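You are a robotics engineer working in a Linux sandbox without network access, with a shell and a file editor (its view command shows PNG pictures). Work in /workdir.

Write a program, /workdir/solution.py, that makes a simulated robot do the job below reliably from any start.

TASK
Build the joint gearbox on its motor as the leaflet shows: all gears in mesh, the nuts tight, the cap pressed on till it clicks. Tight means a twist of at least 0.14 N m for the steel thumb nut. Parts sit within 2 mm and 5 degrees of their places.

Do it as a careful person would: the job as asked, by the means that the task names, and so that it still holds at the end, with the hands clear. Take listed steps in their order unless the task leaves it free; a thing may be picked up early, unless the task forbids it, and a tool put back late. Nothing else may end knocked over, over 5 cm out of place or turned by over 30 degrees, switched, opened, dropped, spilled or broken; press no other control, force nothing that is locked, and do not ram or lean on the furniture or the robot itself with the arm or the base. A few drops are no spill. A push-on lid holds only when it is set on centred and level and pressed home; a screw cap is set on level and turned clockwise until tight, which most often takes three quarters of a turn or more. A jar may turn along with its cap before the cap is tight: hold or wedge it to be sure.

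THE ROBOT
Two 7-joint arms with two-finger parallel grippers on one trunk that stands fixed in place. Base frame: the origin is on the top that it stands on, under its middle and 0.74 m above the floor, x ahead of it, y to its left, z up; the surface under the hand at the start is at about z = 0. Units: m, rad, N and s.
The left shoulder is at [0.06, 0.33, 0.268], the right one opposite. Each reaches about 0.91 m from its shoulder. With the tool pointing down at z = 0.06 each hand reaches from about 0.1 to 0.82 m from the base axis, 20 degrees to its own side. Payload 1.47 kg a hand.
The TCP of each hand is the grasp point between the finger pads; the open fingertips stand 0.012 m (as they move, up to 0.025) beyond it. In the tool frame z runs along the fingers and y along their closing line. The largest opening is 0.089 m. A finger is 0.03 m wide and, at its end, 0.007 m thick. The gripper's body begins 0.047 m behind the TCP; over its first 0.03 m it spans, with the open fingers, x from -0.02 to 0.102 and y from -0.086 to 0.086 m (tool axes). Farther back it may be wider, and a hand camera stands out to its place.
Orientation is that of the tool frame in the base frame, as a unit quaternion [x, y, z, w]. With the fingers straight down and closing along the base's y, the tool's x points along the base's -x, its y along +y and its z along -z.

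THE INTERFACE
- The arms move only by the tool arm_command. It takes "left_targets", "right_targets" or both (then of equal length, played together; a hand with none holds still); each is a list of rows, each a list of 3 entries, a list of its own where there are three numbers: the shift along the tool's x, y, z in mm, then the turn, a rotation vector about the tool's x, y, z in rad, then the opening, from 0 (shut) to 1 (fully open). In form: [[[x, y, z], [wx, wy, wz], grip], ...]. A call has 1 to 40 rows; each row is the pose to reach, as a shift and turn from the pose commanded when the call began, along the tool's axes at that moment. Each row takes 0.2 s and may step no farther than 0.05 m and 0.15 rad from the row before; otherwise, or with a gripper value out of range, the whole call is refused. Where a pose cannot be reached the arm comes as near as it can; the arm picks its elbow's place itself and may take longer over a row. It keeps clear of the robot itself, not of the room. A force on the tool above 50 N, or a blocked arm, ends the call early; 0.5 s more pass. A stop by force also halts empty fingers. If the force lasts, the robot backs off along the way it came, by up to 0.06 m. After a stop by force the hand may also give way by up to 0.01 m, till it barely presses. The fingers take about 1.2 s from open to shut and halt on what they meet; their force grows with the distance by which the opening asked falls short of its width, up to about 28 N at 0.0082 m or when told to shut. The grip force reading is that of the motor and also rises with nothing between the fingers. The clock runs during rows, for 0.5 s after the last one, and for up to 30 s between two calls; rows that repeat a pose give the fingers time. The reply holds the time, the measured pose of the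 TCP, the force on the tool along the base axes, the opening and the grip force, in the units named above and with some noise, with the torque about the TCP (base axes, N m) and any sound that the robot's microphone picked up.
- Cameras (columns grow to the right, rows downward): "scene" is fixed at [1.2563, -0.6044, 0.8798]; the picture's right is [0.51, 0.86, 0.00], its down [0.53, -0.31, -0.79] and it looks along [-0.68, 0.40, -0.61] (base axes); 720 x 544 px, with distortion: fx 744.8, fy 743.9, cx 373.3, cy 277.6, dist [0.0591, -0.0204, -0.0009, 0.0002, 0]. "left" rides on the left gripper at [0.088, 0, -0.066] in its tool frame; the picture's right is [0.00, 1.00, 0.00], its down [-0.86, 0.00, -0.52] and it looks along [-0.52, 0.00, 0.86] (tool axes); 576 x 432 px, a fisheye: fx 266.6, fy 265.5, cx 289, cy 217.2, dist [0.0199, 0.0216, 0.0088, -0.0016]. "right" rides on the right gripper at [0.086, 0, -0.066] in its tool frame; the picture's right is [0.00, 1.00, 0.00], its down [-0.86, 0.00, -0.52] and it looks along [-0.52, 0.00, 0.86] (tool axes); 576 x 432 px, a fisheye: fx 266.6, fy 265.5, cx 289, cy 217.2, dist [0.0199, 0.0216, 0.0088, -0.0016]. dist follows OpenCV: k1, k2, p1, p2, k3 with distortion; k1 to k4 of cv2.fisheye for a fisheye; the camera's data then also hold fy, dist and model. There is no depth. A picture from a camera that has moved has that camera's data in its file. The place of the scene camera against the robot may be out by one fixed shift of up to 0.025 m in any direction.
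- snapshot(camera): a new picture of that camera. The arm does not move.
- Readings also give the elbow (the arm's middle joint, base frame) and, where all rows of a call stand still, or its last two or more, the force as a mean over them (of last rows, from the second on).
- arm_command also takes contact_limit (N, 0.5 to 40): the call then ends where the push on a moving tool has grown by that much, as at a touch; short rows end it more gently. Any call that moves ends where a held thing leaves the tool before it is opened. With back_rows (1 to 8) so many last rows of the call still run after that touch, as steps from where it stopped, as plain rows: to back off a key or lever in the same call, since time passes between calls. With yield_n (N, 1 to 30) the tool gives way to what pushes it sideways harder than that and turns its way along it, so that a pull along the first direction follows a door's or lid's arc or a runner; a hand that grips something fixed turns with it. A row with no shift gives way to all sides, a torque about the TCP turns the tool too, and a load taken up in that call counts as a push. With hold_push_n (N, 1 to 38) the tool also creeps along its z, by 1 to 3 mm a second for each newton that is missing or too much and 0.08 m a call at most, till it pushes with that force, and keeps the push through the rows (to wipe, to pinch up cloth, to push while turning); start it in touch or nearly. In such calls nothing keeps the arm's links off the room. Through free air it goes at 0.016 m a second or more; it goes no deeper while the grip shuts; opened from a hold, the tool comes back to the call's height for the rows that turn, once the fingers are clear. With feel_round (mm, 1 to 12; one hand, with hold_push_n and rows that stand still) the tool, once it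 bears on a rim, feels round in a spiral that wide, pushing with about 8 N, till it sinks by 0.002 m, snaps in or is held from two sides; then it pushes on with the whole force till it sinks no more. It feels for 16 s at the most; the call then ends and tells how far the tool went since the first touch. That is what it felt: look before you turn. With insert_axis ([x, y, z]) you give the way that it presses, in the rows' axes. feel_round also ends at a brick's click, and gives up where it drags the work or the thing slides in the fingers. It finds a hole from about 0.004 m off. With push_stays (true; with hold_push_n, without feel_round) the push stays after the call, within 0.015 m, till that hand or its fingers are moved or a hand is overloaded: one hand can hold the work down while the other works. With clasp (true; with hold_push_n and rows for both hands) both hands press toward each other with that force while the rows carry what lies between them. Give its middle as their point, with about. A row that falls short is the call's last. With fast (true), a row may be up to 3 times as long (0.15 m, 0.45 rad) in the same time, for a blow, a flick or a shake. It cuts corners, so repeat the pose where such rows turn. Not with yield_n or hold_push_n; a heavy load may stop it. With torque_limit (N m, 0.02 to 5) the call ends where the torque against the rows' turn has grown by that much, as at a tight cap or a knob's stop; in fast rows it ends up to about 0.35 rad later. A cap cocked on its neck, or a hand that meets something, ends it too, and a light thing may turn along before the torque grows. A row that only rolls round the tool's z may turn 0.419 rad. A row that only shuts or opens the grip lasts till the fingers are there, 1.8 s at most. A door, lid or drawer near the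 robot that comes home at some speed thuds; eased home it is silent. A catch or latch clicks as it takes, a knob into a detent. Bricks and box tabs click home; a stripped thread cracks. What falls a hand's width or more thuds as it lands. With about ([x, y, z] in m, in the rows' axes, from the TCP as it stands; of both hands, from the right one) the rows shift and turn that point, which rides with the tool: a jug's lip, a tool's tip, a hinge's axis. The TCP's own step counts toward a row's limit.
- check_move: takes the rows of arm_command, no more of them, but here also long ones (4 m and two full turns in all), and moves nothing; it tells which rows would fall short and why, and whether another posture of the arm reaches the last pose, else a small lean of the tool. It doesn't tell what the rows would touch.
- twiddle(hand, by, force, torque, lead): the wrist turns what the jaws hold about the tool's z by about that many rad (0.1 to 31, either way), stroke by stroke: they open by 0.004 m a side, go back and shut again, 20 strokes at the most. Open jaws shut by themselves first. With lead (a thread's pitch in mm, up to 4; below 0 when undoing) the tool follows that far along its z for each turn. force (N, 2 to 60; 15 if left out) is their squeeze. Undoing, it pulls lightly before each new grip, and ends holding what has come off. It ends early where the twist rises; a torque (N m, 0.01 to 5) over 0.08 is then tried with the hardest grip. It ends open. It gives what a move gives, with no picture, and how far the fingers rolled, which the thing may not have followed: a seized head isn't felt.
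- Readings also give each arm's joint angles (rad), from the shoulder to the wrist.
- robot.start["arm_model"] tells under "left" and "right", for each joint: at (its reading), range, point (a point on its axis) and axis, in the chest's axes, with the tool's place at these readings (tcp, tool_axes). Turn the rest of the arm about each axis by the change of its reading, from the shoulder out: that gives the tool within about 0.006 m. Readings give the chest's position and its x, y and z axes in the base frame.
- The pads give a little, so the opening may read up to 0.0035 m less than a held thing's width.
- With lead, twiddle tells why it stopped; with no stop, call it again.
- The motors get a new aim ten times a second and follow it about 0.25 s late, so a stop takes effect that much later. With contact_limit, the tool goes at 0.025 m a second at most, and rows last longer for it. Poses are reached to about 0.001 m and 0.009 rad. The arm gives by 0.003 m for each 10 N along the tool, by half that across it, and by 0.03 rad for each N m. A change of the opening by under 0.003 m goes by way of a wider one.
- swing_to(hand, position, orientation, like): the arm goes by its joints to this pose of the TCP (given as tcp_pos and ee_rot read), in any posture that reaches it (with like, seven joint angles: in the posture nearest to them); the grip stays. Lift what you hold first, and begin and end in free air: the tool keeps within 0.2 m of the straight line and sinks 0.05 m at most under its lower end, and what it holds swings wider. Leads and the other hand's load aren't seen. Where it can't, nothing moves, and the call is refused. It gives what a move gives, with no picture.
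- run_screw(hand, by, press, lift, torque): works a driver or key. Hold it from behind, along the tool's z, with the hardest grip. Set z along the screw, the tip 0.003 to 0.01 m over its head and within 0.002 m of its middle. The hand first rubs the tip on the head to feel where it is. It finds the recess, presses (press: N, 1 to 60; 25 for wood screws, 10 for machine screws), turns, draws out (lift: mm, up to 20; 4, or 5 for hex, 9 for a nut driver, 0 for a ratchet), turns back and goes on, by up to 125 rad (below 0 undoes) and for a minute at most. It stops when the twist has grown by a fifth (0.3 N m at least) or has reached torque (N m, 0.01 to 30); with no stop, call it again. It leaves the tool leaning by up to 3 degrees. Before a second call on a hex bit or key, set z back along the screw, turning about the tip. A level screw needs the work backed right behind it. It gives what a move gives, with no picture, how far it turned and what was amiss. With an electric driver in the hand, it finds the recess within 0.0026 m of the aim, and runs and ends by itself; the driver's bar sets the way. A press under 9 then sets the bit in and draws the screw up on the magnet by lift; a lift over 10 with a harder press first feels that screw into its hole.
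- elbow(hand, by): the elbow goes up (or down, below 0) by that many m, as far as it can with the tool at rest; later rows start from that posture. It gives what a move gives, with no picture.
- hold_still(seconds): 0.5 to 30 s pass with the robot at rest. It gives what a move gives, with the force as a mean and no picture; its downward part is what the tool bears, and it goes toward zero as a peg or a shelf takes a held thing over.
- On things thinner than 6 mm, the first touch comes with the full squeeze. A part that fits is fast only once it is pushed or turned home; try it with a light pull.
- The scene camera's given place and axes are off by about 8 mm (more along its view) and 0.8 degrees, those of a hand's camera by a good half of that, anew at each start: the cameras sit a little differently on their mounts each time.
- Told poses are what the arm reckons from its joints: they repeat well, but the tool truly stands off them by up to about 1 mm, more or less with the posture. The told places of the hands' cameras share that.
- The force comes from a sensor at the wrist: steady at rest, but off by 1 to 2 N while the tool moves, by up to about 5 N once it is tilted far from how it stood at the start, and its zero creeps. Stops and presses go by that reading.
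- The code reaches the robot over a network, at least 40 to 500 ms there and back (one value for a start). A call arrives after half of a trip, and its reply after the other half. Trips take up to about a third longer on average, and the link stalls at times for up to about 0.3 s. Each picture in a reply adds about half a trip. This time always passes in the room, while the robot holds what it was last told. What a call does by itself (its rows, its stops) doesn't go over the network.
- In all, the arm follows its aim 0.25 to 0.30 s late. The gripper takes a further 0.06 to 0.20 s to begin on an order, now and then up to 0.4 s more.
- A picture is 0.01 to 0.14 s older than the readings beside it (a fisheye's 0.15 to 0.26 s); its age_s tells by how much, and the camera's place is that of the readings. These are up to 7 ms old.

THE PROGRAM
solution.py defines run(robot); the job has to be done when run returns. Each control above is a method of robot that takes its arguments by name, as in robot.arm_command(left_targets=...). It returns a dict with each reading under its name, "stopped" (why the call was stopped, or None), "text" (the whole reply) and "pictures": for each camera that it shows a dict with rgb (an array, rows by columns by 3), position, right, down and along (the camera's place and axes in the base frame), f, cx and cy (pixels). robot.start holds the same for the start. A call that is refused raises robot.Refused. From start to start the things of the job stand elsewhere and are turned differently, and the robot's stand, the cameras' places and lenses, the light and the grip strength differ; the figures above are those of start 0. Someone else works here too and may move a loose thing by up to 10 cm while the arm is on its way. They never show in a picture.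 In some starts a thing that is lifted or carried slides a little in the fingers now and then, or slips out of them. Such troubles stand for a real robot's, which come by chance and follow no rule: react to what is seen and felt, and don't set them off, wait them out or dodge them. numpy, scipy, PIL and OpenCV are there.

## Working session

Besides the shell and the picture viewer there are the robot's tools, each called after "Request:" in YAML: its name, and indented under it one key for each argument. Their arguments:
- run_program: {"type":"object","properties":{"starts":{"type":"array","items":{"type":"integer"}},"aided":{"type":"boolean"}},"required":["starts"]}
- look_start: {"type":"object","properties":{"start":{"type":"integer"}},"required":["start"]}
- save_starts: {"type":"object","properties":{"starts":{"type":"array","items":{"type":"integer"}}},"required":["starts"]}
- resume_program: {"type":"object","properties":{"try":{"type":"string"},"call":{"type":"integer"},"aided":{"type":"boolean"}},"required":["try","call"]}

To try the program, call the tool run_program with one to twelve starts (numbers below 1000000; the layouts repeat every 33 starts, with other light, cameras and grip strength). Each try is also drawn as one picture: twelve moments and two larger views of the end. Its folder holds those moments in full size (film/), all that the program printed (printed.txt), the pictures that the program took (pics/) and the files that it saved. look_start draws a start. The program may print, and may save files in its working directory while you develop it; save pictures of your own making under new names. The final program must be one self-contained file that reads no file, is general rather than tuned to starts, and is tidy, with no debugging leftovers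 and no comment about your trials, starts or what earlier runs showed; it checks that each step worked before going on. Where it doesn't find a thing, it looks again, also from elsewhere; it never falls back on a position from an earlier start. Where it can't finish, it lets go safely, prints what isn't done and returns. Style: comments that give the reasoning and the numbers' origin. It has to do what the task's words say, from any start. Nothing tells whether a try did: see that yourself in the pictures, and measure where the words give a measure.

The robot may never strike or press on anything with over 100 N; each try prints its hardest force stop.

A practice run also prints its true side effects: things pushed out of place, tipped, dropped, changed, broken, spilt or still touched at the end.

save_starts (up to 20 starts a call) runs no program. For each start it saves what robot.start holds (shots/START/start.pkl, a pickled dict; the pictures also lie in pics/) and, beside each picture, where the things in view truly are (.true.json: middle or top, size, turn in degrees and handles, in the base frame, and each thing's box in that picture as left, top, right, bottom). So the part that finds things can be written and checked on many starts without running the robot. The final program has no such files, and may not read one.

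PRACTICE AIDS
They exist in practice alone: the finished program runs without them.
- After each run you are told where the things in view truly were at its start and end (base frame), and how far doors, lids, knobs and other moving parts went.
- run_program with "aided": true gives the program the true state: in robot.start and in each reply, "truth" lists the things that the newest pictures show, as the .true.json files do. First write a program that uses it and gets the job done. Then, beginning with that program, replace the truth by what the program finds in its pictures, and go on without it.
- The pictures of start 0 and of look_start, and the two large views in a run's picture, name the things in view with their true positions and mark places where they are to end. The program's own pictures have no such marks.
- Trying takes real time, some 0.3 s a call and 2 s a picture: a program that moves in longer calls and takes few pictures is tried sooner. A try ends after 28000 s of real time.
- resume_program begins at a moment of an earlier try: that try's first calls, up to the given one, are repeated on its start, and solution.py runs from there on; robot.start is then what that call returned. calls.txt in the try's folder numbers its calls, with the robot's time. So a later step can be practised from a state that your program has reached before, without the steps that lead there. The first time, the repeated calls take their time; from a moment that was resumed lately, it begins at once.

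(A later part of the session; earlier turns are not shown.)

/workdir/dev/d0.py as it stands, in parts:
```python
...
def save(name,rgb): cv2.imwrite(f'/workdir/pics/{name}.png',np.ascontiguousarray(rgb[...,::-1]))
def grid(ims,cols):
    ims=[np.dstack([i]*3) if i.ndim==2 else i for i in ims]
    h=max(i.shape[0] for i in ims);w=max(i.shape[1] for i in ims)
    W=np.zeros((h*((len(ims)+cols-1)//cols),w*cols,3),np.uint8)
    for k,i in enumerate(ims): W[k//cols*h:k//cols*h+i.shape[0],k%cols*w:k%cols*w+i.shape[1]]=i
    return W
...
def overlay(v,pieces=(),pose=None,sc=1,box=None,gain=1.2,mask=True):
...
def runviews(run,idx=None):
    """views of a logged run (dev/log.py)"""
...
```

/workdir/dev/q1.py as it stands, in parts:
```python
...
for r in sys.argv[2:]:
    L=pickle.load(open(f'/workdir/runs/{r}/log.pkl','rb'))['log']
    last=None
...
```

Request:
run_program:
  starts: [3,7,1,2,4,5,9,13,21,27,29,24]
  aided: true

```text
start 3: the program ran to its end; ended at 491 s after 286 calls; force stops 0; side effects: none; picture: runs/021_start3/film.png
truly, at the start (base frame, m): ring gear middle [0.294, 0.308, 0.009], turned -179.0 degrees; planet gear middle [0.152, 0.423, 0.012], turned 110.0 degrees; planet gear middle [0.234, -0.018, 0.012], turned -50.0 degrees; planet gear middle [0.101, 0.228, 0.012], turned -77.0 degrees; sun gear middle [0.23, 0.495, 0.012], turned 21.0 degrees; carrier plate middle [0.324, -0.081, 0.017], turned -92.0 degrees; steel thumb nut middle [0.208, -0.277, 0.007], turned 49.0 degrees; steel thumb nut middle [0.055, -0.087, 0.007], turned 73.0 degrees; steel thumb nut middle [0.08, 0.111, 0.007], turned -64.0 degrees; shaft cap middle [0.412, 0.1, 0.011], turned -82.0 degrees; gearbox leaflet middle [0.576, 0.041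, 0.133], turned -97.0 degrees; joint motor middle [0.28, 0.12, 0.047], turned -90.0 degrees; round wooden block middle [0.317, -0.08, 0.007], turned 166.0 degrees
truly, at the end (base frame, m): ring gear middle [0.28, 0.12, 0.061], turned -17.0 degrees; planet gear middle [0.263, 0.091, 0.064], turned 147.0 degrees; planet gear middle [0.263, 0.149, 0.064], turned -73.0 degrees; planet gear middle [0.238, -0.004, 0.012], turned 86.0 degrees; sun gear middle [0.23, 0.495, 0.012], turned 21.0 degrees; carrier plate middle [0.324, -0.081, 0.017], turned -92.0 degrees; steel thumb nut middle [0.208, -0.277, 0.007], turned 49.0 degrees; steel thumb nut middle [0.055, -0.087, 0.007], turned 73.0 degrees; steel thumb nut middle [0.08, 0.111, 0.007], turned -64.0 degrees; shaft cap middle [0.412, 0.1, 0.011], turned -82.0 degrees; joint motor middle [0.28, 0.12, 0.047], turned -90.0 degrees; round wooden block middle [0.317, -0.08, 0.007], turned 166.0 degrees; gearbox leaflet middle [0.576, 0.041, 0.133], turned -97.0 degrees
463 no grasp planet gear [313.4 120.4   0. ]
t474 measured left planet gear [233.1  -3.4   0. ] 3.81 0.67 lean 0.00
t483 grip planet gear 18.80 [-0.2 -0.3 -0.1]
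t484 gripped [ 0.2  0.  -0. ] 0.47 0.53
t487    < arm_command stopped in row 7 (left hand): the held thing left the tool; the commanded pose i  
t487 TROUBLE the planet gear slipped out of the fingers
t491 END built 3 real 863 s pics 53

start 7: the program ran to its end; ended at 330 s after 193 calls; force stops 0; side effects: none; picture: runs/021_start7/film.png
truly, at the start (base frame, m): ring gear middle [0.47, 0.314, 0.009], turned -113.0 degrees; planet gear middle [0.239, 0.287, 0.012], turned 151.0 degrees; planet gear middle [0.604, 0.431, 0.012], turned 123.0 degrees; planet gear middle [0.338, 0.264, 0.012], turned 88.0 degrees; sun gear middle [0.514, 0.192, 0.012], turned -67.0 degrees; carrier plate middle [0.262, -0.054, 0.017], turned -125.0 degrees; steel thumb nut middle [0.213, 0.153, 0.007], turned 157.0 degrees; steel thumb nut middle [0.049, 0.051, 0.007], turned 136.0 degrees; steel thumb nut middle [0.375, -0.071, 0.007], turned 97.0 degrees; shaft cap middle [0.156, -0.089, 0.011], turned 51.0 degrees; gearbox leaflet middle [0.583, -0.067, 0.133], turned -130.0 degrees; joint motor middle [0.354, 0.099, 0.047], turned -135.0 degrees; round wooden block middle [0.256, -0.05, 0.007], turned 133.0 degrees
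truly, at the end (base frame, m): ring gear middle [0.353, 0.098, 0.061], turned -158.0 degrees; planet gear middle [0.239, 0.287, 0.012], turned 151.0 degrees; planet gear middle [0.508, 0.444, 0.012], turned 128.0 degrees; planet gear middle [0.502, 0.29, 0.012], turned -125.0 degrees; sun gear middle [0.514, 0.192, 0.012], turned -67.0 degrees; carrier plate middle [0.262, -0.054, 0.017], turned -125.0 degrees; steel thumb nut middle [0.213, 0.153, 0.007], turned 157.0 degrees; steel thumb nut middle [0.049, 0.051, 0.007], turned 136.0 degrees; steel thumb nut middle [0.375, -0.071, 0.007], turned 97.0 degrees; shaft cap middle [0.156, -0.089, 0.011], turned 51.0 degrees; joint motor middle [0.354, 0.099, 0.047], turned -135.0 degrees; gearbox leaflet middle [0.583, -0.067, 0.133], turned -130.0 degrees; round wooden block middle [0.256, -0.05, 0.007], turned 133.0 degrees
6 [0.2 0.1 0.2]
t294 hold [ 0.   0.  -0.3] spin -1.45 tilt [-0.1 -0.3] 0.24
t294 high 17.80 0.29 [-0.2 -0.1  0.2]
t302 hold [ 0.   0.  -0.7] spin 0.05 tilt [-0.3  0.2] 0.27
t302 high 18.47 0.37 [0.3 0.2 0.2]
t311 hold [ 0.   0.  -0.2] spin -1.64 tilt [-0.1  0. ] 0.22
t311 high 18.56 0.15 [-0.  -0.1  0.1]
t318 TROUBLE the planet gear stays 19 mm above its seat
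t330 END built 1 real 641 s pics 38

start 1: the program ran to its end; ended at 332 s after 192 calls; force stops 0; side effects: none; picture: runs/021_start1/film.png
truly, at the start (base frame, m): ring gear middle [0.287, 0.022, 0.009], turned 106.0 degrees; planet gear middle [0.233, -0.257, 0.012], turned -44.0 degrees; planet gear middle [0.145, 0.088, 0.012], turned -152.0 degrees; planet gear middle [0.191, -0.103, 0.012], turned 171.0 degrees; sun gear middle [0.075, 0.061, 0.012], turned -65.0 degrees; carrier plate middle [0.506, -0.254, 0.017], turned -43.0 degrees; steel thumb nut middle [0.366, -0.383, 0.007], turned -52.0 degrees; steel thumb nut middle [0.681, -0.297, 0.007], turned -32.0 degrees; steel thumb nut middle [0.599, -0.28, 0.007], turned -23.0 degrees; shaft cap middle [0.497, -0.446, 0.011], turned -72.0 degrees; gearbox leaflet middle [0.59, 0.064, 0.133], turned -48.0 degrees; joint motor middle [0.396, -0.141, 0.047], turned -45.0 degrees; round wooden block middle [0.502, -0.259, 0.007], turned -145.0 degrees
truly, at the end (base frame, m): ring gear middle [0.397, -0.141, 0.061], turned -121.0 degrees; planet gear middle [0.233, -0.257, 0.012], turned -44.0 degrees; planet gear middle [0.267, -0.016, 0.012], turned -179.0 degrees; planet gear middle [0.191, -0.103, 0.012], turned 171.0 degrees; sun gear middle [0.075, 0.061, 0.012], turned -65.0 degrees; carrier plate middle [0.506, -0.254, 0.017], turned -43.0 degrees; steel thumb nut middle [0.366, -0.383, 0.007], turned -52.0 degrees; steel thumb nut middle [0.681, -0.297, 0.007], turned -32.0 degrees; steel thumb nut middle [0.599, -0.28, 0.007], turned -23.0 degrees; shaft cap middle [0.497, -0.446, 0.011], turned -72.0 degrees; joint motor middle [0.396, -0.141, 0.047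], turned -45.0 degrees; gearbox leaflet middle [0.59, 0.064, 0.133], turned -48.0 degrees; round wooden block middle [0.502, -0.259, 0.007], turned -145.0 degrees
gripped [-0.2  0.   0. ] 0.66 0.59
t295 fit planet gear 0 room 2.00
t300 hold [0. 0. 0.] spin 0.66 tilt [0.2 0.1] 0.44
t300 fit planet gear 0 room 1.87
t308 hold [ 0.  0. -7.] spin -10.45 tilt [-0.  -0.3] 0.15
t308 high 7.09 0.26 [-0.1  0.2  0.1]
t317 hold [-0.  -0.   0.1] spin 0.56 tilt [-0.  -0.3] 0.14
t317 TROUBLE the planet gear has shifted in the fingers
t332 END built 1 real 671 s pics 38

start 2: the program ran to its end; ended at 366 s after 197 calls; force stops 0; side effects: none; picture: runs/021_start2/film.png
truly, at the start (base frame, m): ring gear middle [0.314, 0.032, 0.009], turned -88.0 degrees; planet gear middle [0.321, -0.094, 0.012], turned 77.0 degrees; planet gear middle [0.547, 0.17, 0.012], turned 149.0 degrees; planet gear middle [0.159, -0.144, 0.012], turned -163.0 degrees; sun gear middle [0.387, -0.252, 0.012], turned -102.0 degrees; carrier plate middle [0.761, -0.042, 0.017], turned 18.0 degrees; steel thumb nut middle [0.532, -0.168, 0.007], turned 165.0 degrees; steel thumb nut middle [0.589, -0.091, 0.007], turned -87.0 degrees; steel thumb nut middle [0.647, 0.122, 0.007], turned -171.0 degrees; shaft cap middle [0.881, 0.142, 0.011], turned -164.0 degrees; joint motor middle [0.53, 0.03, 0.047], turned 0.0 degrees; gearbox leaflet middle [0.624, 0.322, 0.133], turned 3.0 degrees; round wooden block middle [0.763, -0.048, 0.007], turned -84.0 degrees
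truly, at the end (base frame, m): ring gear middle [0.531, 0.031, 0.061], turned 65.0 degrees; planet gear middle [0.35, -0.001, 0.012], turned 161.0 degrees; planet gear middle [0.547, 0.17, 0.012], turned 149.0 degrees; planet gear middle [0.159, -0.144, 0.012], turned -163.0 degrees; sun gear middle [0.387, -0.252, 0.012], turned -102.0 degrees; carrier plate middle [0.761, -0.042, 0.017], turned 18.0 degrees; steel thumb nut middle [0.532, -0.168, 0.007], turned 165.0 degrees; steel thumb nut middle [0.589, -0.091, 0.007], turned -87.0 degrees; steel thumb nut middle [0.647, 0.122, 0.007], turned -171.0 degrees; shaft cap middle [0.881, 0.142, 0.011], turned -164.0 degrees; joint motor middle [0.53, 0.03, 0.047], turned 0.0 degrees; gearbox leaflet middle [0.624, 0.322, 0.133], turned 3.0 degrees; round wooden block middle [0.763, -0.048, 0.007], turned -84.0 degrees
0.5  -0.5   0. ] 87.99 0.69 lean 0.00
t333 grip planet gear 18.00 [0.1 0.1 0.7]
t335 gripped [-0.3 -0.  -0. ] 0.66 0.55
t338 fit planet gear 0 room 3.32
t342 hold [ 0.  -0.  -0.1] spin 0.23 tilt [-0.   0.3] 0.38
t342 fit planet gear 0 room 3.31
t351 hold [ 0.   0.1 -9.2] spin -10.22 tilt [-0.  -0.5] 0.14
t351 TROUBLE the planet gear has shifted in the fingers
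t366 END built 1 real 657 s pics 38

start 4: the program crashed; ended at 271 s after 165 calls; force stops 0; side effects: none; picture: runs/021_start4/film.png
truly, at the start (base frame, m): ring gear middle [0.259, 0.108, 0.009], turned 162.0 degrees; planet gear middle [0.196, -0.13, 0.012], turned 101.0 degrees; planet gear middle [0.134, 0.062, 0.012], turned -64.0 degrees; planet gear middle [0.309, -0.097, 0.012], turned 101.0 degrees; sun gear middle [0.412, -0.216, 0.012], turned 157.0 degrees; carrier plate middle [0.762, 0.056, 0.017], turned 37.0 degrees; steel thumb nut middle [0.507, -0.143, 0.007], turned 142.0 degrees; steel thumb nut middle [0.614, -0.136, 0.007], turned -109.0 degrees; steel thumb nut middle [0.767, -0.132, 0.007], turned 169.0 degrees; shaft cap middle [0.671, -0.087, 0.011], turned -133.0 degrees; joint motor middle [0.53, 0.03, 0.047], turned 0.0 degrees; gearbox leaflet middle [0.6, 0.286, 0.133], turned 0.0 degrees
truly, at the end (base frame, m): ring gear middle [0.53, 0.03, 0.061], turned 132.0 degrees; planet gear middle [0.196, -0.13, 0.012], turned 101.0 degrees; planet gear middle [0.371, 0.039, 0.012], turned -119.0 degrees; planet gear middle [0.309, -0.097, 0.012], turned 101.0 degrees; sun gear middle [0.412, -0.216, 0.012], turned 157.0 degrees; carrier plate middle [0.762, 0.056, 0.017], turned 37.0 degrees; steel thumb nut middle [0.507, -0.143, 0.007], turned 142.0 degrees; steel thumb nut middle [0.614, -0.136, 0.007], turned -109.0 degrees; steel thumb nut middle [0.767, -0.132, 0.007], turned 169.0 degrees; shaft cap middle [0.671, -0.087, 0.011], turned -133.0 degrees; joint motor middle [0.53, 0.03, 0.047], turned 0.0 degrees; gearbox leaflet middle [0.6, 0.286, 0.133], turned 0.0 degrees; round wooden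 block middle [0.766, 0.051, 0.007], turned -65.0 degrees
                                                                                                                                                                                                                                                                                                                                                                                                                                                                                                                                                                                                                                                                                                                            
Traceback (most recent call last):
  File "solution.py", line 1477, in run
    job.install(kind)
    ~~~~~~~~~~~^^^^^^
  File "solution.py", line 1443, in install
    {NUT: self.screw_on, CAP: self.press_on}.get(kind, self.slide_home)(hand, reach)
    ~~~~~~~~~~~~~~~~~~~~~~~~~~~~~~~~~~~~~~~~~~~~~~~~~~~~~~~~~~~~~~~~~~~^^^^^^^^^^^^^
  File "solution.py", line 1383, in slide_home
    part = self.check_hold(hand)
  File "solution.py", line 1282, in check_hold
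    raise Trouble(f"the {part.kind.name} has shifted in the fingers")
<run_path>.Trouble: the planet gear has shifted in the fingers

During handling of the above exception, another exception occurred:

Traceback (most recent call last):
  File "solution.py", line 1518, in run
    try: _run(Spy(robot))
         ~~~~^^^^^^^^^^^^
  File "solution.py", line 1482, in run
    job.recover(trouble)
    ~~~~~~~~~~~^^^^^^^^^
  File "solution.py", line 1464, in recover
    self.put_down(hand)
    ~~~~~~~~~~~~~^^^^^^
  File "solution.py", line 1311, in put_down
    hand.travel(reach.posture)
    ~~~~~~~~~~~^^^^^^^^^^^^^^^
  File "solution.py", line 740, in travel
    return self.follow(self.route(goal, mind_other=True))
           ~~~~~~~~~~~^^^^^^^^^^^^^^^^^^^^^^^^^^^^^^^^^^^
  File "solution.py", line 725, in follow
    reply = self.call(self.robot.swing_to, hand=self.side, position=place.tolist(),
  File "solution.py", line 522, in call
    raise Slip(part)
<run_path>.Slip: the planet gear slipped out of the fingers

start 5: the program ran to its end; ended at 371 s after 226 calls; force stops 0; side effects: none; picture: runs/021_start5/film.png
truly, at the start (base frame, m): ring gear middle [0.364, 0.43, 0.009], turned -22.0 degrees; planet gear middle [0.179, 0.282, 0.012], turned -138.0 degrees; planet gear middle [0.239, 0.432, 0.012], turned 122.0 degrees; planet gear middle [0.325, 0.556, 0.012], turned 7.0 degrees; sun gear middle [0.239, 0.543, 0.012], turned -115.0 degrees; carrier plate middle [0.434, 0.03, 0.017], turned -95.0 degrees; steel thumb nut middle [0.218, 0.1, 0.007], turned 3.0 degrees; steel thumb nut middle [0.236, 0.213, 0.007], turned 34.0 degrees; steel thumb nut middle [0.252, -0.066, 0.007], turned 101.0 degrees; shaft cap middle [0.335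, 0.052, 0.011], turned 14.0 degrees; round wooden block middle [0.427, 0.03, 0.007], turned 163.0 degrees; joint motor middle [0.38, 0.22, 0.047], turned -90.0 degrees; gearbox leaflet middle [0.662, 0.11, 0.133], turned -76.0 degrees
truly, at the end (base frame, m): ring gear middle [0.38, 0.219, 0.061], turned 58.0 degrees; planet gear middle [0.179, 0.282, 0.012], turned -138.0 degrees; planet gear middle [0.49, 0.449, 0.012], turned -2.0 degrees; planet gear middle [0.409, 0.519, 0.012], turned -47.0 degrees; sun gear middle [0.239, 0.543, 0.012], turned -115.0 degrees; carrier plate middle [0.434, 0.03, 0.017], turned -95.0 degrees; steel thumb nut middle [0.218, 0.1, 0.007], turned 3.0 degrees; steel thumb nut middle [0.236, 0.213, 0.007], turned 34.0 degrees; steel thumb nut middle [0.252, -0.066, 0.007], turned 101.0 degrees; shaft cap middle [0.335, 0.052, 0.011], turned 14.0 degrees; joint motor middle [0.38, 0.22, 0.047], turned -90.0 degrees
 [ 0.5 -0.4  0.5]
t338 hold [ 0.  -0.  -0.2] spin -0.61 tilt [0.1 0. ] 0.26
t338 high 14.05 0.07 [ 0.5 -0.3  0.5]
t345 hold [ 0.  -0.  -0.1] spin 0.05 tilt [0.1 0.2] 0.25
t345 high 14.13 0.17 [ 0.5 -0.4  0.5]
t354 hold [-0.   0.   0.1] spin 0.00 tilt [ 0.1 -0.2] 0.23
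t354 high 14.01 0.20 [ 0.4 -0.4  0.4]
t360 TROUBLE the planet gear stays 14 mm above its seat
t370 END built 1 real 795 s pics 44

start 9: the program ran to its end; ended at 291 s after 183 calls; force stops 0; side effects: none; picture: runs/021_start9/film.png
truly, at the start (base frame, m): ring gear middle [0.353, 0.038, 0.009], turned 180.0 degrees; planet gear middle [0.312, -0.179, 0.012], turned 139.0 degrees; planet gear middle [0.615, -0.126, 0.012], turned 87.0 degrees; planet gear middle [0.174, 0.029, 0.012], turned 16.0 degrees; sun gear middle [0.447, -0.129, 0.012], turned 70.0 degrees; carrier plate middle [0.746, 0.074, 0.017], turned 46.0 degrees; steel thumb nut middle [0.671, -0.116, 0.007], turned -43.0 degrees; steel thumb nut middle [0.766, -0.07, 0.007], turned -178.0 degrees; steel thumb nut middle [0.553, -0.111, 0.007], turned 40.0 degrees; shaft cap middle [0.714, -0.183, 0.011], turned -88.0 degrees; joint motor middle [0.53, 0.03, 0.047], turned 0.0 degrees; gearbox leaflet middle [0.603, 0.273, 0.133], turned 2.0 degrees
truly, at the end (base frame, m): ring gear middle [0.53, 0.031, 0.061], turned -14.0 degrees; planet gear middle [0.35, -0.002, 0.012], turned -127.0 degrees; planet gear middle [0.615, -0.126, 0.012], turned 87.0 degrees; planet gear middle [0.174, 0.029, 0.012], turned 16.0 degrees; sun gear middle [0.447, -0.129, 0.012], turned 70.0 degrees; carrier plate middle [0.746, 0.074, 0.017], turned 46.0 degrees; steel thumb nut middle [0.671, -0.116, 0.007], turned -43.0 degrees; steel thumb nut middle [0.766, -0.07, 0.007], turned -178.0 degrees; steel thumb nut middle [0.553, -0.111, 0.007], turned 40.0 degrees; shaft cap middle [0.714, -0.183, 0.011], turned -88.0 degrees; joint motor middle [0.53, 0.03, 0.047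], turned 0.0 degrees; gearbox leaflet middle [0.603, 0.273, 0.133], turned 2.0 degrees; round wooden block middle [0.751, 0.069, 0.007], turned -56.0 degrees
4  -0.2   0. ] 90.02 0.66 lean 0.00
t262 grip planet gear 18.10 [-0.7  0.2 -0.1]
t263 gripped [ 0.2 -0.   0. ] 0.19 0.55
t265 fit planet gear 0 room 2.48
t269 hold [-0.  -0.  -0.2] spin 0.00 tilt [-0.1  0.3] 0.44
t269 fit planet gear 0 room 2.48
t278 hold [ 0.   0.  -1.3] spin -0.09 tilt [ 0.1 -0.2] 0.11
t278 TROUBLE the planet gear has shifted in the fingers
t291 END built 1 real 573 s pics 36

start 13: the program ran to its end; ended at 1215 s after 526 calls; force stops 0; side effects: none; picture: runs/021_start13/film.png
truly, at the start (base frame, m): ring gear middle [0.501, -0.169, 0.009], turned 129.0 degrees; planet gear middle [0.332, -0.019, 0.012], turned -127.0 degrees; planet gear middle [0.171, 0.196, 0.012], turned -27.0 degrees; planet gear middle [0.272, -0.244, 0.012], turned -98.0 degrees; sun gear middle [0.322, -0.109, 0.012], turned -91.0 degrees; carrier plate middle [0.772, 0.043, 0.017], turned -3.0 degrees; steel thumb nut middle [0.803, -0.19, 0.007], turned -9.0 degrees; steel thumb nut middle [0.651, -0.162, 0.007], turned 113.0 degrees; steel thumb nut middle [0.662, 0.068, 0.007], turned -129.0 degrees; shaft cap middle [0.66, -0.057, 0.011], turned -162.0 degrees; joint motor middle [0.53, 0.03, 0.047], turned 0.0 degrees; gearbox leaflet middle [0.644, 0.277, 0.133], turned 11.0 degrees
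truly, at the end (base frame, m): ring gear middle [0.528, 0.029, 0.061], turned -83.0 degrees; planet gear middle [0.529, 0.063, 0.064], turned -9.0 degrees; planet gear middle [0.499, 0.013, 0.064], turned 63.0 degrees; planet gear middle [0.557, 0.012, 0.064], turned -154.0 degrees; sun gear middle [0.528, 0.029, 0.064], turned -148.0 degrees; carrier plate middle [0.522, 0.026, 0.079], turned 119.0 degrees; steel thumb nut middle [0.499, 0.012, 0.088], turned 138.0 degrees; steel thumb nut middle [0.528, 0.063, 0.088], turned 126.0 degrees; steel thumb nut middle [0.557, 0.012, 0.088], turned -167.0 degrees; shaft cap middle [0.528, 0.029, 0.093], turned -131.0 degrees; joint motor middle [0.528, 0.029, 0.047], turned 0.0 degrees; gearbox leaflet middle [0.644, 0.277, 0.133], turned 11.0 degrees; round wooden block middle [0.77, 0.035, 0.007], turned -105.0 degrees
d stopped in row 2 (right hand): it sank and bears again, or is held from two side  
t1207 hold [-0.  -0.   8.2] spin 0.00 tilt [ 0.1 -0.1] 0.26
t1207 cap high -7.33
t1211    < arm_command stopped in row 16 (right hand): the force on the tool changed by as much as was  snap 
t1211 cap [-1.7 -0.6 -0.1] snap
t1215 inspect shaft cap [-0.8 -0.  -0.2] 0.00 0.37
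t1215 END built 10 real 2343 s pics 96

start 21: the program ran to its end; ended at 493 s after 317 calls; force stops 0; side effects: none; picture: runs/021_start21/film.png
truly, at the start (base frame, m): ring gear middle [0.666, 0.202, 0.009], turned -32.0 degrees; planet gear middle [0.57, -0.017, 0.012], turned -47.0 degrees; planet gear middle [0.792, 0.108, 0.012], turned -178.0 degrees; planet gear middle [0.394, -0.17, 0.012], turned 68.0 degrees; sun gear middle [0.642, -0.002, 0.012], turned 160.0 degrees; carrier plate middle [0.142, -0.128, 0.017], turned -161.0 degrees; steel thumb nut middle [0.439, 0.094, 0.007], turned -157.0 degrees; steel thumb nut middle [0.149, -0.03, 0.007], turned -137.0 degrees; steel thumb nut middle [0.502, 0.005, 0.007], turned -40.0 degrees; shaft cap middle [0.394, 0.13, 0.011], turned 47.0 degrees; gearbox leaflet middle [0.423, -0.333, 0.133], turned -176.0 degrees; joint motor middle [0.37, -0.03, 0.047], turned -180.0 degrees; round wooden block middle [0.14, -0.121, 0.007], turned 97.0 degrees
truly, at the end (base frame, m): ring gear middle [0.37, -0.03, 0.061], turned 160.0 degrees; planet gear middle [0.4, -0.013, 0.064], turned 35.0 degrees; planet gear middle [0.37, -0.064, 0.064], turned 107.0 degrees; planet gear middle [0.341, -0.013, 0.064], turned -109.0 degrees; sun gear middle [0.22, 0.091, 0.012], turned -85.0 degrees; carrier plate middle [0.142, -0.128, 0.017], turned -161.0 degrees; steel thumb nut middle [0.439, 0.094, 0.007], turned -157.0 degrees; steel thumb nut middle [0.149, -0.03, 0.007], turned -137.0 degrees; steel thumb nut middle [0.502, 0.005, 0.007], turned -40.0 degrees; shaft cap middle [0.394, 0.13, 0.011], turned 47.0 degrees; joint motor middle [0.37, -0.03, 0.047], turned -180.0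 degrees; round wooden block middle [0.14, -0.121, 0.007], turned 97.0 degrees
]
t473    < arm_command stopped in row 2 (right hand): it sank and bears again, or is held from two side  
t475 hold [ 0.   0.  -0.4] spin 0.00 tilt [ 0.1 -0. ] 0.54
t475 high 24.56 0.09 [-0.1 -0.1 -0. ]
t480    < arm_command stopped in row 2 (right hand): it sank and bears again, or is held from two side  
t482 TROUBLE the sun gear stays 25 mm above its seat
t492 END built 4 real 946 s pics 61

start 27: the program ran to its end; ended at 611 s after 352 calls; force stops 0; side effects: none; picture: runs/021_start27/film.png
truly, at the start (base frame, m): ring gear middle [0.218, 0.085, 0.009], turned -153.0 degrees; planet gear middle [0.359, -0.128, 0.012], turned 176.0 degrees; planet gear middle [0.187, -0.067, 0.012], turned 8.0 degrees; planet gear middle [0.4, -0.237, 0.012], turned 61.0 degrees; sun gear middle [0.096, -0.182, 0.012], turned -75.0 degrees; carrier plate middle [0.634, -0.018, 0.017], turned 42.0 degrees; steel thumb nut middle [0.711, -0.167, 0.007], turned -120.0 degrees; steel thumb nut middle [0.432, 0.142, 0.007], turned -25.0 degrees; steel thumb nut middle [0.506, -0.11, 0.007], turned -150.0 degrees; shaft cap middle [0.546, 0.005, 0.011], turned 20.0 degrees; gearbox leaflet middle [0.432, 0.321, 0.133], turned -11.0 degrees; joint motor middle [0.43, 0.03, 0.047], turned 0.0 degrees; round wooden block middle [0.639, -0.024, 0.007], turned -60.0 degrees
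truly, at the end (base frame, m): ring gear middle [0.43, 0.03, 0.061], turned 3.0 degrees; planet gear middle [0.251, 0.088, 0.012], turned 28.0 degrees; planet gear middle [0.187, -0.067, 0.012], turned 8.0 degrees; planet gear middle [0.459, 0.012, 0.064], turned -5.0 degrees; sun gear middle [0.096, -0.182, 0.012], turned -75.0 degrees; carrier plate middle [0.634, -0.018, 0.017], turned 42.0 degrees; steel thumb nut middle [0.711, -0.167, 0.007], turned -120.0 degrees; steel thumb nut middle [0.432, 0.142, 0.007], turned -25.0 degrees; steel thumb nut middle [0.506, -0.11, 0.007], turned -150.0 degrees; shaft cap middle [0.546, 0.005, 0.011], turned 20.0 degrees; joint motor middle [0.43, 0.029, 0.047], turned 0.0 degrees; gearbox leaflet middle [0.432, 0.321, 0.133], turned -11.0 degrees; round wooden block middle [0.639, -0.024, 0.007], turned -60.0 degrees
0.4] 0.36
t577 fit planet gear 0 room 1.87
t584 hold [ 0.  -0.   0.1] spin -0.75 tilt [-0.2 -0.1] 0.46
t584 high 23.34 0.26 [ 0.3  0.1 23.4]
t595    < arm_command stopped in row 2 (right hand): it sank and bears again, or is held from two side  
t597 hold [-0.   0.  -6.7] spin 0.05 tilt [ 0.  -0.2] 0.08
t597 TROUBLE the planet gear has shifted in the fingers
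t610 END built 2 real 1323 s pics 66

start 29: the program crashed; ended at 246 s after 122 calls; force stops 0; side effects: none; picture: runs/021_start29/film.png
truly, at the start (base frame, m): ring gear middle [0.224, -0.023, 0.009], turned 154.0 degrees; planet gear middle [0.368, 0.052, 0.012], turned -34.0 degrees; planet gear middle [0.646, -0.089, 0.012], turned -124.0 degrees; planet gear middle [0.339, 0.131, 0.012], turned 54.0 degrees; sun gear middle [0.309, -0.261, 0.012], turned 15.0 degrees; carrier plate middle [0.746, 0.043, 0.017], turned -20.0 degrees; steel thumb nut middle [0.646, 0.027, 0.007], turned 41.0 degrees; steel thumb nut middle [0.824, 0.206, 0.007], turned 121.0 degrees; steel thumb nut middle [0.602, -0.184, 0.007], turned 171.0 degrees; shaft cap middle [0.835, 0.076, 0.011], turned -37.0 degrees; joint motor middle [0.53, 0.03, 0.047], turned 0.0 degrees; gearbox leaflet middle [0.522, 0.31, 0.133], turned -7.0 degrees
truly, at the end (base frame, m): ring gear middle [0.53, 0.031, 0.061], turned -40.0 degrees; planet gear middle [0.368, 0.052, 0.012], turned -34.0 degrees; planet gear middle [0.646, -0.089, 0.012], turned -124.0 degrees; planet gear middle [0.291, -0.062, 0.012], turned 7.0 degrees; sun gear middle [0.309, -0.261, 0.012], turned 15.0 degrees; carrier plate middle [0.746, 0.043, 0.017], turned -20.0 degrees; steel thumb nut middle [0.646, 0.027, 0.007], turned 41.0 degrees; steel thumb nut middle [0.824, 0.206, 0.007], turned 121.0 degrees; steel thumb nut middle [0.602, -0.184, 0.007], turned 171.0 degrees; shaft cap middle [0.835, 0.076, 0.011], turned -37.0 degrees; joint motor middle [0.53, 0.03, 0.047], turned 0.0 degrees; gearbox leaflet middle [0.522, 0.31, 0.133], turned -7.0 degrees
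                                                                                                                                                                                                                                                                                                                                                                                                                                                                                                                                                                                                                                                                                                
Traceback (most recent call last):
  File "solution.py", line 1477, in run
    job.install(kind)
    ~~~~~~~~~~~^^^^^^
  File "solution.py", line 1443, in install
    {NUT: self.screw_on, CAP: self.press_on}.get(kind, self.slide_home)(hand, reach)
    ~~~~~~~~~~~~~~~~~~~~~~~~~~~~~~~~~~~~~~~~~~~~~~~~~~~~~~~~~~~~~~~~~~~^^^^^^^^^^^^^
  File "solution.py", line 1383, in slide_home
    part = self.check_hold(hand)
  File "solution.py", line 1282, in check_hold
    raise Trouble(f"the {part.kind.name} has shifted in the fingers")
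<run_path>.Trouble: the planet gear has shifted in the fingers

During handling of the above exception, another exception occurred:

Traceback (most recent call last):
  File "solution.py", line 1518, in run
    try: _run(Spy(robot))
         ~~~~^^^^^^^^^^^^
  File "solution.py", line 1482, in run
    job.recover(trouble)
    ~~~~~~~~~~~^^^^^^^^^
  File "solution.py", line 1464, in recover
    self.put_down(hand)
    ~~~~~~~~~~~~~^^^^^^
  File "solution.py", line 1312, in put_down
    hand.lower(reach.place - UP * 0.001, reach.axes, 0.025, limit=4)
    ~~~~~~~~~~^^^^^^^^^^^^^^^^^^^^^^^^^^^^^^^^^^^^^^^^^^^^^^^^^^^^^^
  File "solution.py", line 600, in lower
    self.go(place + UP * gap, axes)
    ~~~~~~~^^^^^^^^^^^^^^^^^^^^^^^^
  File "solution.py", line 590, in go
    stopped = self.move(place, axes, **options)
  File "solution.py", line 576, in move
    reply = self.call(self.robot.arm_command, **self.rows(place, axes, step, rest), **options)
  File "solution.py", line 522, in call
    raise Slip(part)
<run_path>.Slip: the planet gear slipped out of the fingers

start 24: the program ran to its end; ended at 477 s after 274 calls; force stops 0; side effects: none; picture: runs/021_start24/film.png
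truly, at the start (base frame, m): ring gear middle [0.15, -0.023, 0.009], turned -57.0 degrees; planet gear middle [0.157, -0.183, 0.012], turned 70.0 degrees; planet gear middle [0.558, -0.148, 0.012], turned 74.0 degrees; planet gear middle [0.386, 0.018, 0.012], turned -139.0 degrees; sun gear middle [0.396, -0.114, 0.012], turned -69.0 degrees; carrier plate middle [0.765, 0.058, 0.017], turned -1.0 degrees; steel thumb nut middle [0.724, -0.166, 0.007], turned 27.0 degrees; steel thumb nut middle [0.686, 0.025, 0.007], turned 16.0 degrees; steel thumb nut middle [0.81, -0.049, 0.007], turned -149.0 degrees; shaft cap middle [0.664, -0.112, 0.011], turned -114.0 degrees; joint motor middle [0.53, 0.03, 0.047], turned 0.0 degrees; gearbox leaflet middle [0.592, 0.254, 0.133], turned -6.0 degrees
truly, at the end (base frame, m): ring gear middle [0.53, 0.03, 0.061], turned 136.0 degrees; planet gear middle [0.501, 0.014, 0.064], turned 146.0 degrees; planet gear middle [0.558, -0.148, 0.012], turned 74.0 degrees; planet gear middle [0.351, 0.0, 0.011], turned 81.0 degrees; sun gear middle [0.396, -0.114, 0.012], turned -69.0 degrees; carrier plate middle [0.765, 0.058, 0.017], turned -1.0 degrees; steel thumb nut middle [0.724, -0.166, 0.007], turned 27.0 degrees; steel thumb nut middle [0.686, 0.025, 0.007], turned 16.0 degrees; steel thumb nut middle [0.81, -0.049, 0.007], turned -149.0 degrees; shaft cap middle [0.664, -0.112, 0.011], turned -114.0 degrees; joint motor middle [0.53, 0.03, 0.047], turned 0.0 degrees; gearbox leaflet middle [0.592, 0.254, 0.133], turned -6.0 degrees; round wooden block middle [0.765, 0.051, 0.007], turned -103.0 degrees
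[-0.1 -0.1] 0.42
t444 fit planet gear 0 room 2.51
t452 hold [0. 0. 0.] spin 0.09 tilt [-0.1 -0.1] 0.44
t452 high 23.54 0.15 [ 0.2 -0.3 23.6]
t460    < arm_command stopped in row 2 (left hand): it sank and bears again, or is held from two sides  
t462 hold [-0.  -0.  -5.5] spin -9.75 tilt [-0.2  0.4] 0.08
t462 TROUBLE the planet gear has shifted in the fingers
t477 END built 2 real 815 s pics 49
```

```bash
cd /workdir/dev; cat > q5.py <<'E'
from d0 import *
ims=[]
for r in ('021_start1','021_start7','021_start5','021_start9','021_start21','021_start13'):
  L=pickle.load(open(f'/workdir/runs/{r}/log.pkl','rb'))['log']
  idx=[i for i,e in enumerate(L) if e['held'] and e['who'][-3] in ('slide_home','screw_on','press_on') and e['held'][0] not in ('ring gear',)]
  if r[-2:]=='13': 
      seen={}; [seen.setdefault(L[i]['held'][0],[]).append(i) for i in idx]; idx=[x for k,v in seen.items() for x in (v[:1] if k[0] in 'pc' else [v[0],v[-1]])]
  elif r[-2:]=='21': idx=idx[-1:]+idx[:1]
  else: idx=idx[:1]
  for v in runviews(r,idx)[2]:
    ims.append(overlay(v,sc=2,box=(208,170,368,320),mask=False,gain=1.4)); cv2.putText(ims[-1],r[9:]+':'+str(v.i),(5,20),0,.7,(255,255,0),2)
save('a',grid(ims,5))
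E
python q5.py; grep -hE "TILTED|slipped|heard|thud" ../runs/021*/printed.txt | cut -c1-150
```

```text
t275 TROUBLE the planet gear slipped out of the fingers
t306 TROUBLE the planet gear slipped out of the fingers
t435 TROUBLE the carrier plate slipped out of the fingers
t92 TROUBLE the ring gear slipped out of the fingers
t112 TROUBLE the ring gear slipped out of the fingers
t403    TILTED 46 planet gear [0.43, 0.063, 0.079] 4
<run_path>.Slip: the planet gear slipped out of the fingers
t461    < swing_to stopped (left hand): the held thing left the tool; the commanded pose is now the thud 
t461 TROUBLE the planet gear slipped out of the fingers
t487 TROUBLE the planet gear slipped out of the fingers
t95 TROUBLE the ring gear slipped out of the fingers
t189    < swing_to stopped (right hand): the held thing left the tool; the commanded pose is now th thud 
t189 TROUBLE the planet gear slipped out of the fingers
t271    < swing_to  thud 
<run_path>.Slip: the planet gear slipped out of the fingers
t148    < swing_to stopped (left hand): the held thing left the tool; the commanded pose is now the thud 
t148 TROUBLE the planet gear slipped out of the fingers
```

View /workdir/pics/a.png

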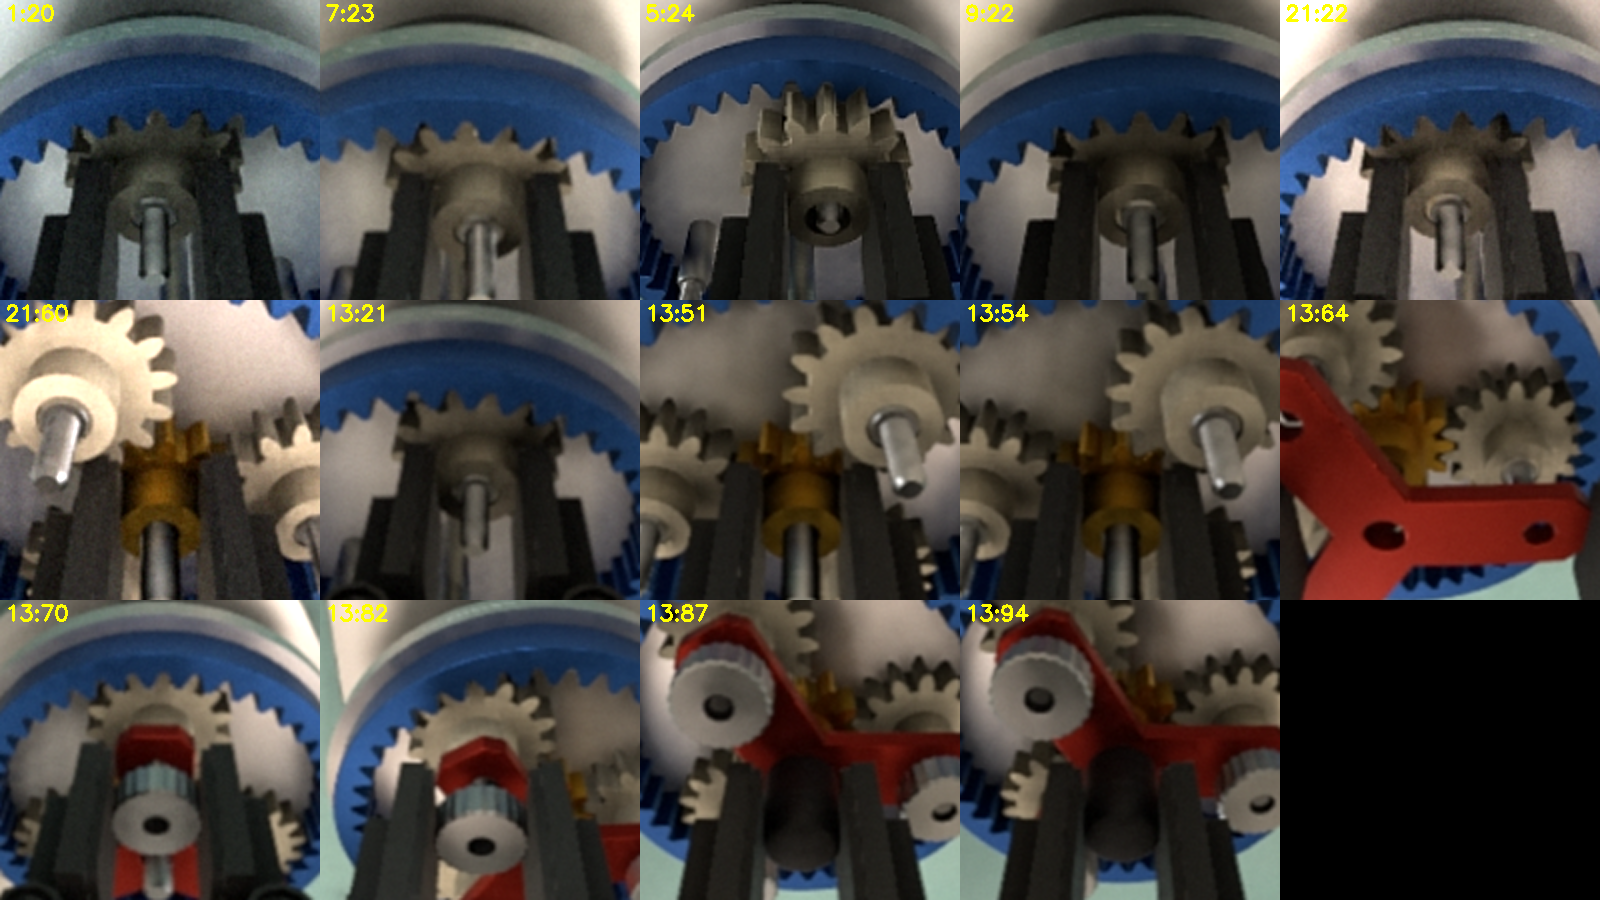

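```bash
cd /workdir/runs; grep -vE "calibrated|^ *$| fit |gripped| grip |measured" 021_start13/printed.txt | sed -e 's/arm_command stopped in//' -e 's/ it sank.*/ SANK/' -e 's/  */ /g' | cut -c1-100 | awk '{printf "%s | ", $0; if (NR%2==0) print ""}' | sed -n '1,75p'
```

```text
t68 parts 10 | t92 hold [-0.4 -0.5 0.6] spin -0.18 tilt [0.4 0.3] 0.67 | 
t98 hold [0.3 0.4 0.6] spin 0.29 tilt [-1. -1.] 0.51 | t98 high 2.24 1.40 [0.2 0.2 2.8] | 
t102 hold [-0.1 -0.1 -0.2] spin 0.13 tilt [-0.8 -0.8] 0.54 | t102 high -0.62 1.12 [-1.2 1.2 -0.2] | 
t108 inspect ring gear [-0.8 0.4 -0.1] -4.31 0.52 | t108 ring -4.31 0.52 | 
t128 hold [ 0. 0. -0.] spin 0.66 tilt [-0.1 -0. ] 0.46 | t136 hold [ 0. -0. -6.3] spin 8.16 tilt [-0. 0.2] 0.10 | 
t136 TROUBLE the planet gear has shifted in the fingers | t166 hold [ 0. -0. -0.1] spin 0.28 tilt [ 0.2 -0. ] 0.45 | 
t174 hold [ 0. -0. -1.3] spin -2.34 tilt [-0.1 -0. ] 0.12 | t174 TROUBLE the planet gear has shifted in the fingers | 
t204 hold [-0. 0. -0.1] spin -0.47 tilt [-0.1 -0.2] 0.44 | t212 hold [-0. 0. -1.3] spin -1.22 tilt [0. 0.] 0.16 | 
t212 high 1.74 0.02 [-0.1 0.1 0.4] | t216 inspect planet gear [-0.4 -0.1 0.4] -5.50 0.26 | 
t216 ring -4.55 0.57 | t240 hold [0. 0. 0.] spin 0.19 tilt [-0.2 -0.1] 0.44 | 
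t248 hold [ 0. 0. -1.4] spin -0.61 tilt [-0.1 0. ] 0.17 | t248 high 1.54 0.07 [-0.5 0.6 0.1] | 
t252 inspect planet gear [0. 0. 1.5] -5.38 0.31 | t252 ring 3.77 0.48 | 
t306 < swing_to stopped (right hand): the held thing left the tool; the commanded pose is now th  | t306 TROUBLE the planet gear slipped out of the fingers | 
t313 gone planet gear [445.5 44.4 0. ] | t350 hold [-0. 0. 0.] spin 0.66 tilt [ 0.1 -0. ] 0.28 | 
t358 hold [ 0. -0. -1.4] spin 0.19 tilt [ 0.1 -0. ] 0.24 | t358 high 1.54 0.08 [0.3 0.2 0.2] | 
t362 inspect planet gear [ 0.1 -0.2 0.3] -8.00 0.31 | t362 ring 3.64 0.48 | 
t382 hold [0. 0. 0.] spin 0.06 tilt [-0.1 0. ] 0.56 | t390 hold [ -0. -0. -10.1] spin -3.05 tilt [-0.1 0. ] 0.22 | 
t390 high 10.22 0.06 [0.4 0.2 0.1] | t398 hold [-0. 0. -0.1] spin 1.46 tilt [ 0. -0.] 0.24 | 
t398 high 10.29 0.06 [0.2 0.5 0.1] | t406 hold [ 0. -0. 0.4] spin -0.23 tilt [-0.1 -0.1] 0.23 | 
t406 high 9.81 0.14 [0.4 0.4 0. ] | t414 hold [ 0. -0. 10.1] spin 3.40 tilt [-0.1 -0.1] 0.21 | 
t414 high -0.25 0.14 [0.2 0.4 0. ] | t419 inspect sun gear [0.3 0.1 0. ] 1.48 0.24 | 
t435 < row 7 (right hand): the held thing left the tool; the commanded pose  | t435 TROUBLE the carrier plate slipped out of the fingers | 
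t494 hold [-2. -1.2 3.7] spin 0.66 tilt [-0.7 0.6] 0.72 | t500 hold [ 2.4 0.7 -2.8] spin -0.95 tilt [ 2.5 -0.7] 0.69 | 
t500 high 17.16 2.61 [-0.3 -0.3 14.3] | t506 < row 2 (right hand): SANK | 
t509 hold [-0.8 0.2 0.5] spin 1.54 tilt [-0.8 -0.6] 0.66 | t509 high -1.56 0.99 [-1.7 -1.2 -4. ] | 
t514 inspect carrier plate [-0.4 -0. -0.9] -30.06 0.73 | t534 hold [ 0. -0. -0.1] spin 0.00 tilt [0.2 0.1] 0.96 | 
t540 hold [ 0. -0. -0.5] spin 0.00 tilt [0.2 0.1] 0.91 | t540 nut high 5.99 [0.5 0.5 5.5] | 
t606 twiddle [0.1 0.6 8.9] None 19.02 | t667 twiddle [-0.1 0.5 8.9] None 34.73 | 
t700 < twiddle the twist at the wrist rose to the torque asked for  | t700 twiddle [-0.1 0.4 8.6] the twist at the wrist rose to the torque asked for 37.91 | 
t704 inspect thumb nut [-0.1 -0.9 1.3] 0.00 0.41 | t730 hold [ 0. 0. -3.2] spin 0.00 tilt [-0. -0.1] 0.92 | 
t736 hold [ 0. 0. -0.2] spin 0.00 tilt [-0. -0.1] 0.84 | t736 nut high 6.04 [0.3 0.4 5.8] | 
t803 twiddle [ 0.2 0.6 10.5] None 18.85 | t863 twiddle [0.4 0.3 8. ] None 34.56 | 
t899 < twiddle the twist at the wrist rose to the torque asked for  | t899 twiddle [0.2 0.1 7.1] the twist at the wrist rose to the torque asked for 38.45 | 
t902 inspect thumb nut [ 0.5 -0.3 0.3] 0.00 0.39 | t952 hold [0. 0. 0.] spin 0.00 tilt [0.1 0.1] 0.82 | 
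t958 hold [-0. -0. -0.3] spin 0.00 tilt [-0.1 -0.3] 0.85 | t958 nut high 5.59 [-0.3 -0.4 5.3] | 
t1026 twiddle [ 0.8 -0.2 6.9] None 20.00 | t1087 twiddle [ 1. -0.2 3.7] None 36.76 | 
t1110 < twiddle the twist at the wrist rose to the torque asked for  | t1110 twiddle [ 0.1 -0.3 3.5] the twist at the wrist rose to the torque asked for 38.22 | 
t1113 inspect thumb nut [ 0.3 0.2 -0.2] 0.00 0.55 | t1133 hold [ 0. 0. -0.] spin 0.00 tilt [-0.1 0.2] 0.77 | 
t1139 hold [ 0. 0. -5.6] spin 0.00 tilt [ 0. -0.] 0.37 | t1139 cap high 6.66 | 
t1144 < row 2 (right hand): SANK | t1145 hold [ 0. -0. 0.3] spin 0.00 tilt [-0.5 0.2] 0.35 | 
t1145 cap high 6.45 | t1150 < row 2 (right hand): SANK | 
t1151 hold [ 0. 0. -0.] spin 0.00 tilt [ 0. -0.3] 0.36 | t1151 cap high 6.77 | 
t1168 TROUBLE the cap did not find the shaft | t1197 hold [-0. -0. 1.9] spin 0.00 tilt [ 0.1 -0.1] 0.84 | 
t1202 hold [0. 0. 0.4] spin 0.00 tilt [0. 0.] 0.37 | t1202 cap high 10.63 | 
t1206 < row 2 (right hand): SANK | t1207 hold [-0. -0. 8.2] spin 0.00 tilt [ 0.1 -0.1] 0.26 | 
t1207 cap high -7.33 | t1211 < row 16 (right hand): the force on the tool changed by as much as was snap  | 
t1211 cap [-1.7 -0.6 -0.1] snap | t1215 inspect shaft cap [-0.8 -0. -0.2] 0.00 0.37 | 
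t1215 END built 10 real 2343 s pics 96  | 
```

```bash
cd /workdir/runs; for s in 3 27 29 4 5 ; do echo == $s; grep -B3 -A2 -E "TROUBLE.*slipped" 021_start$s/printed.txt | sed -e 's/  */ /g' | cut -c1-110; done | head -70; echo; grep -h " grip " 021*/printed.txt | awk '{k=$3; w=($4=="gear"||$4=="plate"||$4=="nut"||$4=="cap")?$5:$4; a[k]=a[k]" "w} END{for(k in a) print k, a[k]}' | cut -c1-400
```

```text
== 3
t455 gripped [ 0.4 -0. 0. ] -0.14 0.62
t458 fit planet gear 0 room 4.03
t461 < swing_to stopped (left hand): the held thing left the tool; the commanded pose is now the thud 
t461 TROUBLE the planet gear slipped out of the fingers
t463 no grasp planet gear [313.4 120.4 0. ]
t463 no grasp planet gear [313.4 120.4 0. ]
--
t483 grip planet gear 18.80 [-0.2 -0.3 -0.1]
t484 gripped [ 0.2 0. -0. ] 0.47 0.53
t487 < arm_command stopped in row 7 (left hand): the held thing left the tool; the commanded pose i 
t487 TROUBLE the planet gear slipped out of the fingers
t491 END built 3 real 863 s pics 53 
 
== 27
t89 grip ring gear 11.60 [-0.2 -0.5 -0.3]
t90 gripped [0.8 0. 0. ] 0.00 0.71
t92 < arm_command stopped in row 7 (left hand): the held thing left the tool; the commanded pose i 
t92 TROUBLE the ring gear slipped out of the fingers
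t100 measured left ring gear [217. 85.1 0. ] 1.85 0.70 lean 0.00
t108 grip ring gear 11.60 [-0. 0. 0.3]
t110 gripped [ 1.1 0. -0. ] 0.00 0.60
t112 TROUBLE the ring gear slipped out of the fingers
t119 measured left ring gear [229.1 82.4 0. ] 2.23 0.69 lean 0.00
t128 grip ring gear 11.60 [-0.4 0.5 0. ]
== 29
== 4
t82 measured left ring gear [258.6 108.9 0. ] -0.40 0.67 lean 0.00
t91 grip ring gear 11.50 [-0.6 0.4 0. ]
t92 gripped [0.4 0. 0. ] 0.00 0.66
t95 TROUBLE the ring gear slipped out of the fingers
t103 measured left ring gear [256.9 109.1 0. ] 0.16 0.66 lean 0.00
t112 grip ring gear 0.00 [ 0. -0. 0.]
--
t184 gripped [0.1 0. 0. ] 0.14 0.54
t186 fit planet gear 0 room 1.55
t189 < swing_to stopped (right hand): the held thing left the tool; the commanded pose is now th thud 
t189 TROUBLE the planet gear slipped out of the fingers
t196 measured right planet gear [306.7 123.3 0. ] 1.75 0.66 lean 0.00
t205 grip planet gear 18.70 [-0.6 -0.5 0.3]
== 5
t143 gripped [ 0.5 -0. 0. ] 0.23 0.51
t145 fit planet gear 0 room 3.36
t148 < swing_to stopped (left hand): the held thing left the tool; the commanded pose is now the thud 
t148 TROUBLE the planet gear slipped out of the fingers
t149 no grasp planet gear [412.5 218.7 0. ]
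t155 measured left planet gear [324.8 556. 0. ] 6.94 0.66 lean 0.00

shaft  18.00 18.00
ring  11.60 11.70 11.50 11.70 11.50 11.60 11.60 11.60 11.50 11.60 11.50 0.00 11.50 11.50 11.50 11.50
thumb  20.90 21.10 21.10 21.10
carrier  20.00 20.00 64.90
sun  18.00 17.70 17.70 17.70 17.70
planet  18.40 18.80 18.40 18.40 18.50 18.50 18.50 18.70 18.70 18.50 18.50 18.90 18.90 18.00 18.00 18.90 18.90 18.90 18.90 18.90 18.30 18.90 18.90 18.90 18.90 18.40 18.40 18.40 18.80 18.40 18.40 18.40 18.30 18.30 18.40 18.80 18.80 18.80 18.00 18.80 18.80 18.80 18.80 18.70 18.70 18.70 18.90 18.30 18.90 18.30 18.30 0.00 18.70 18.00 18.00 0.00 18.10 18.10 18.10
```

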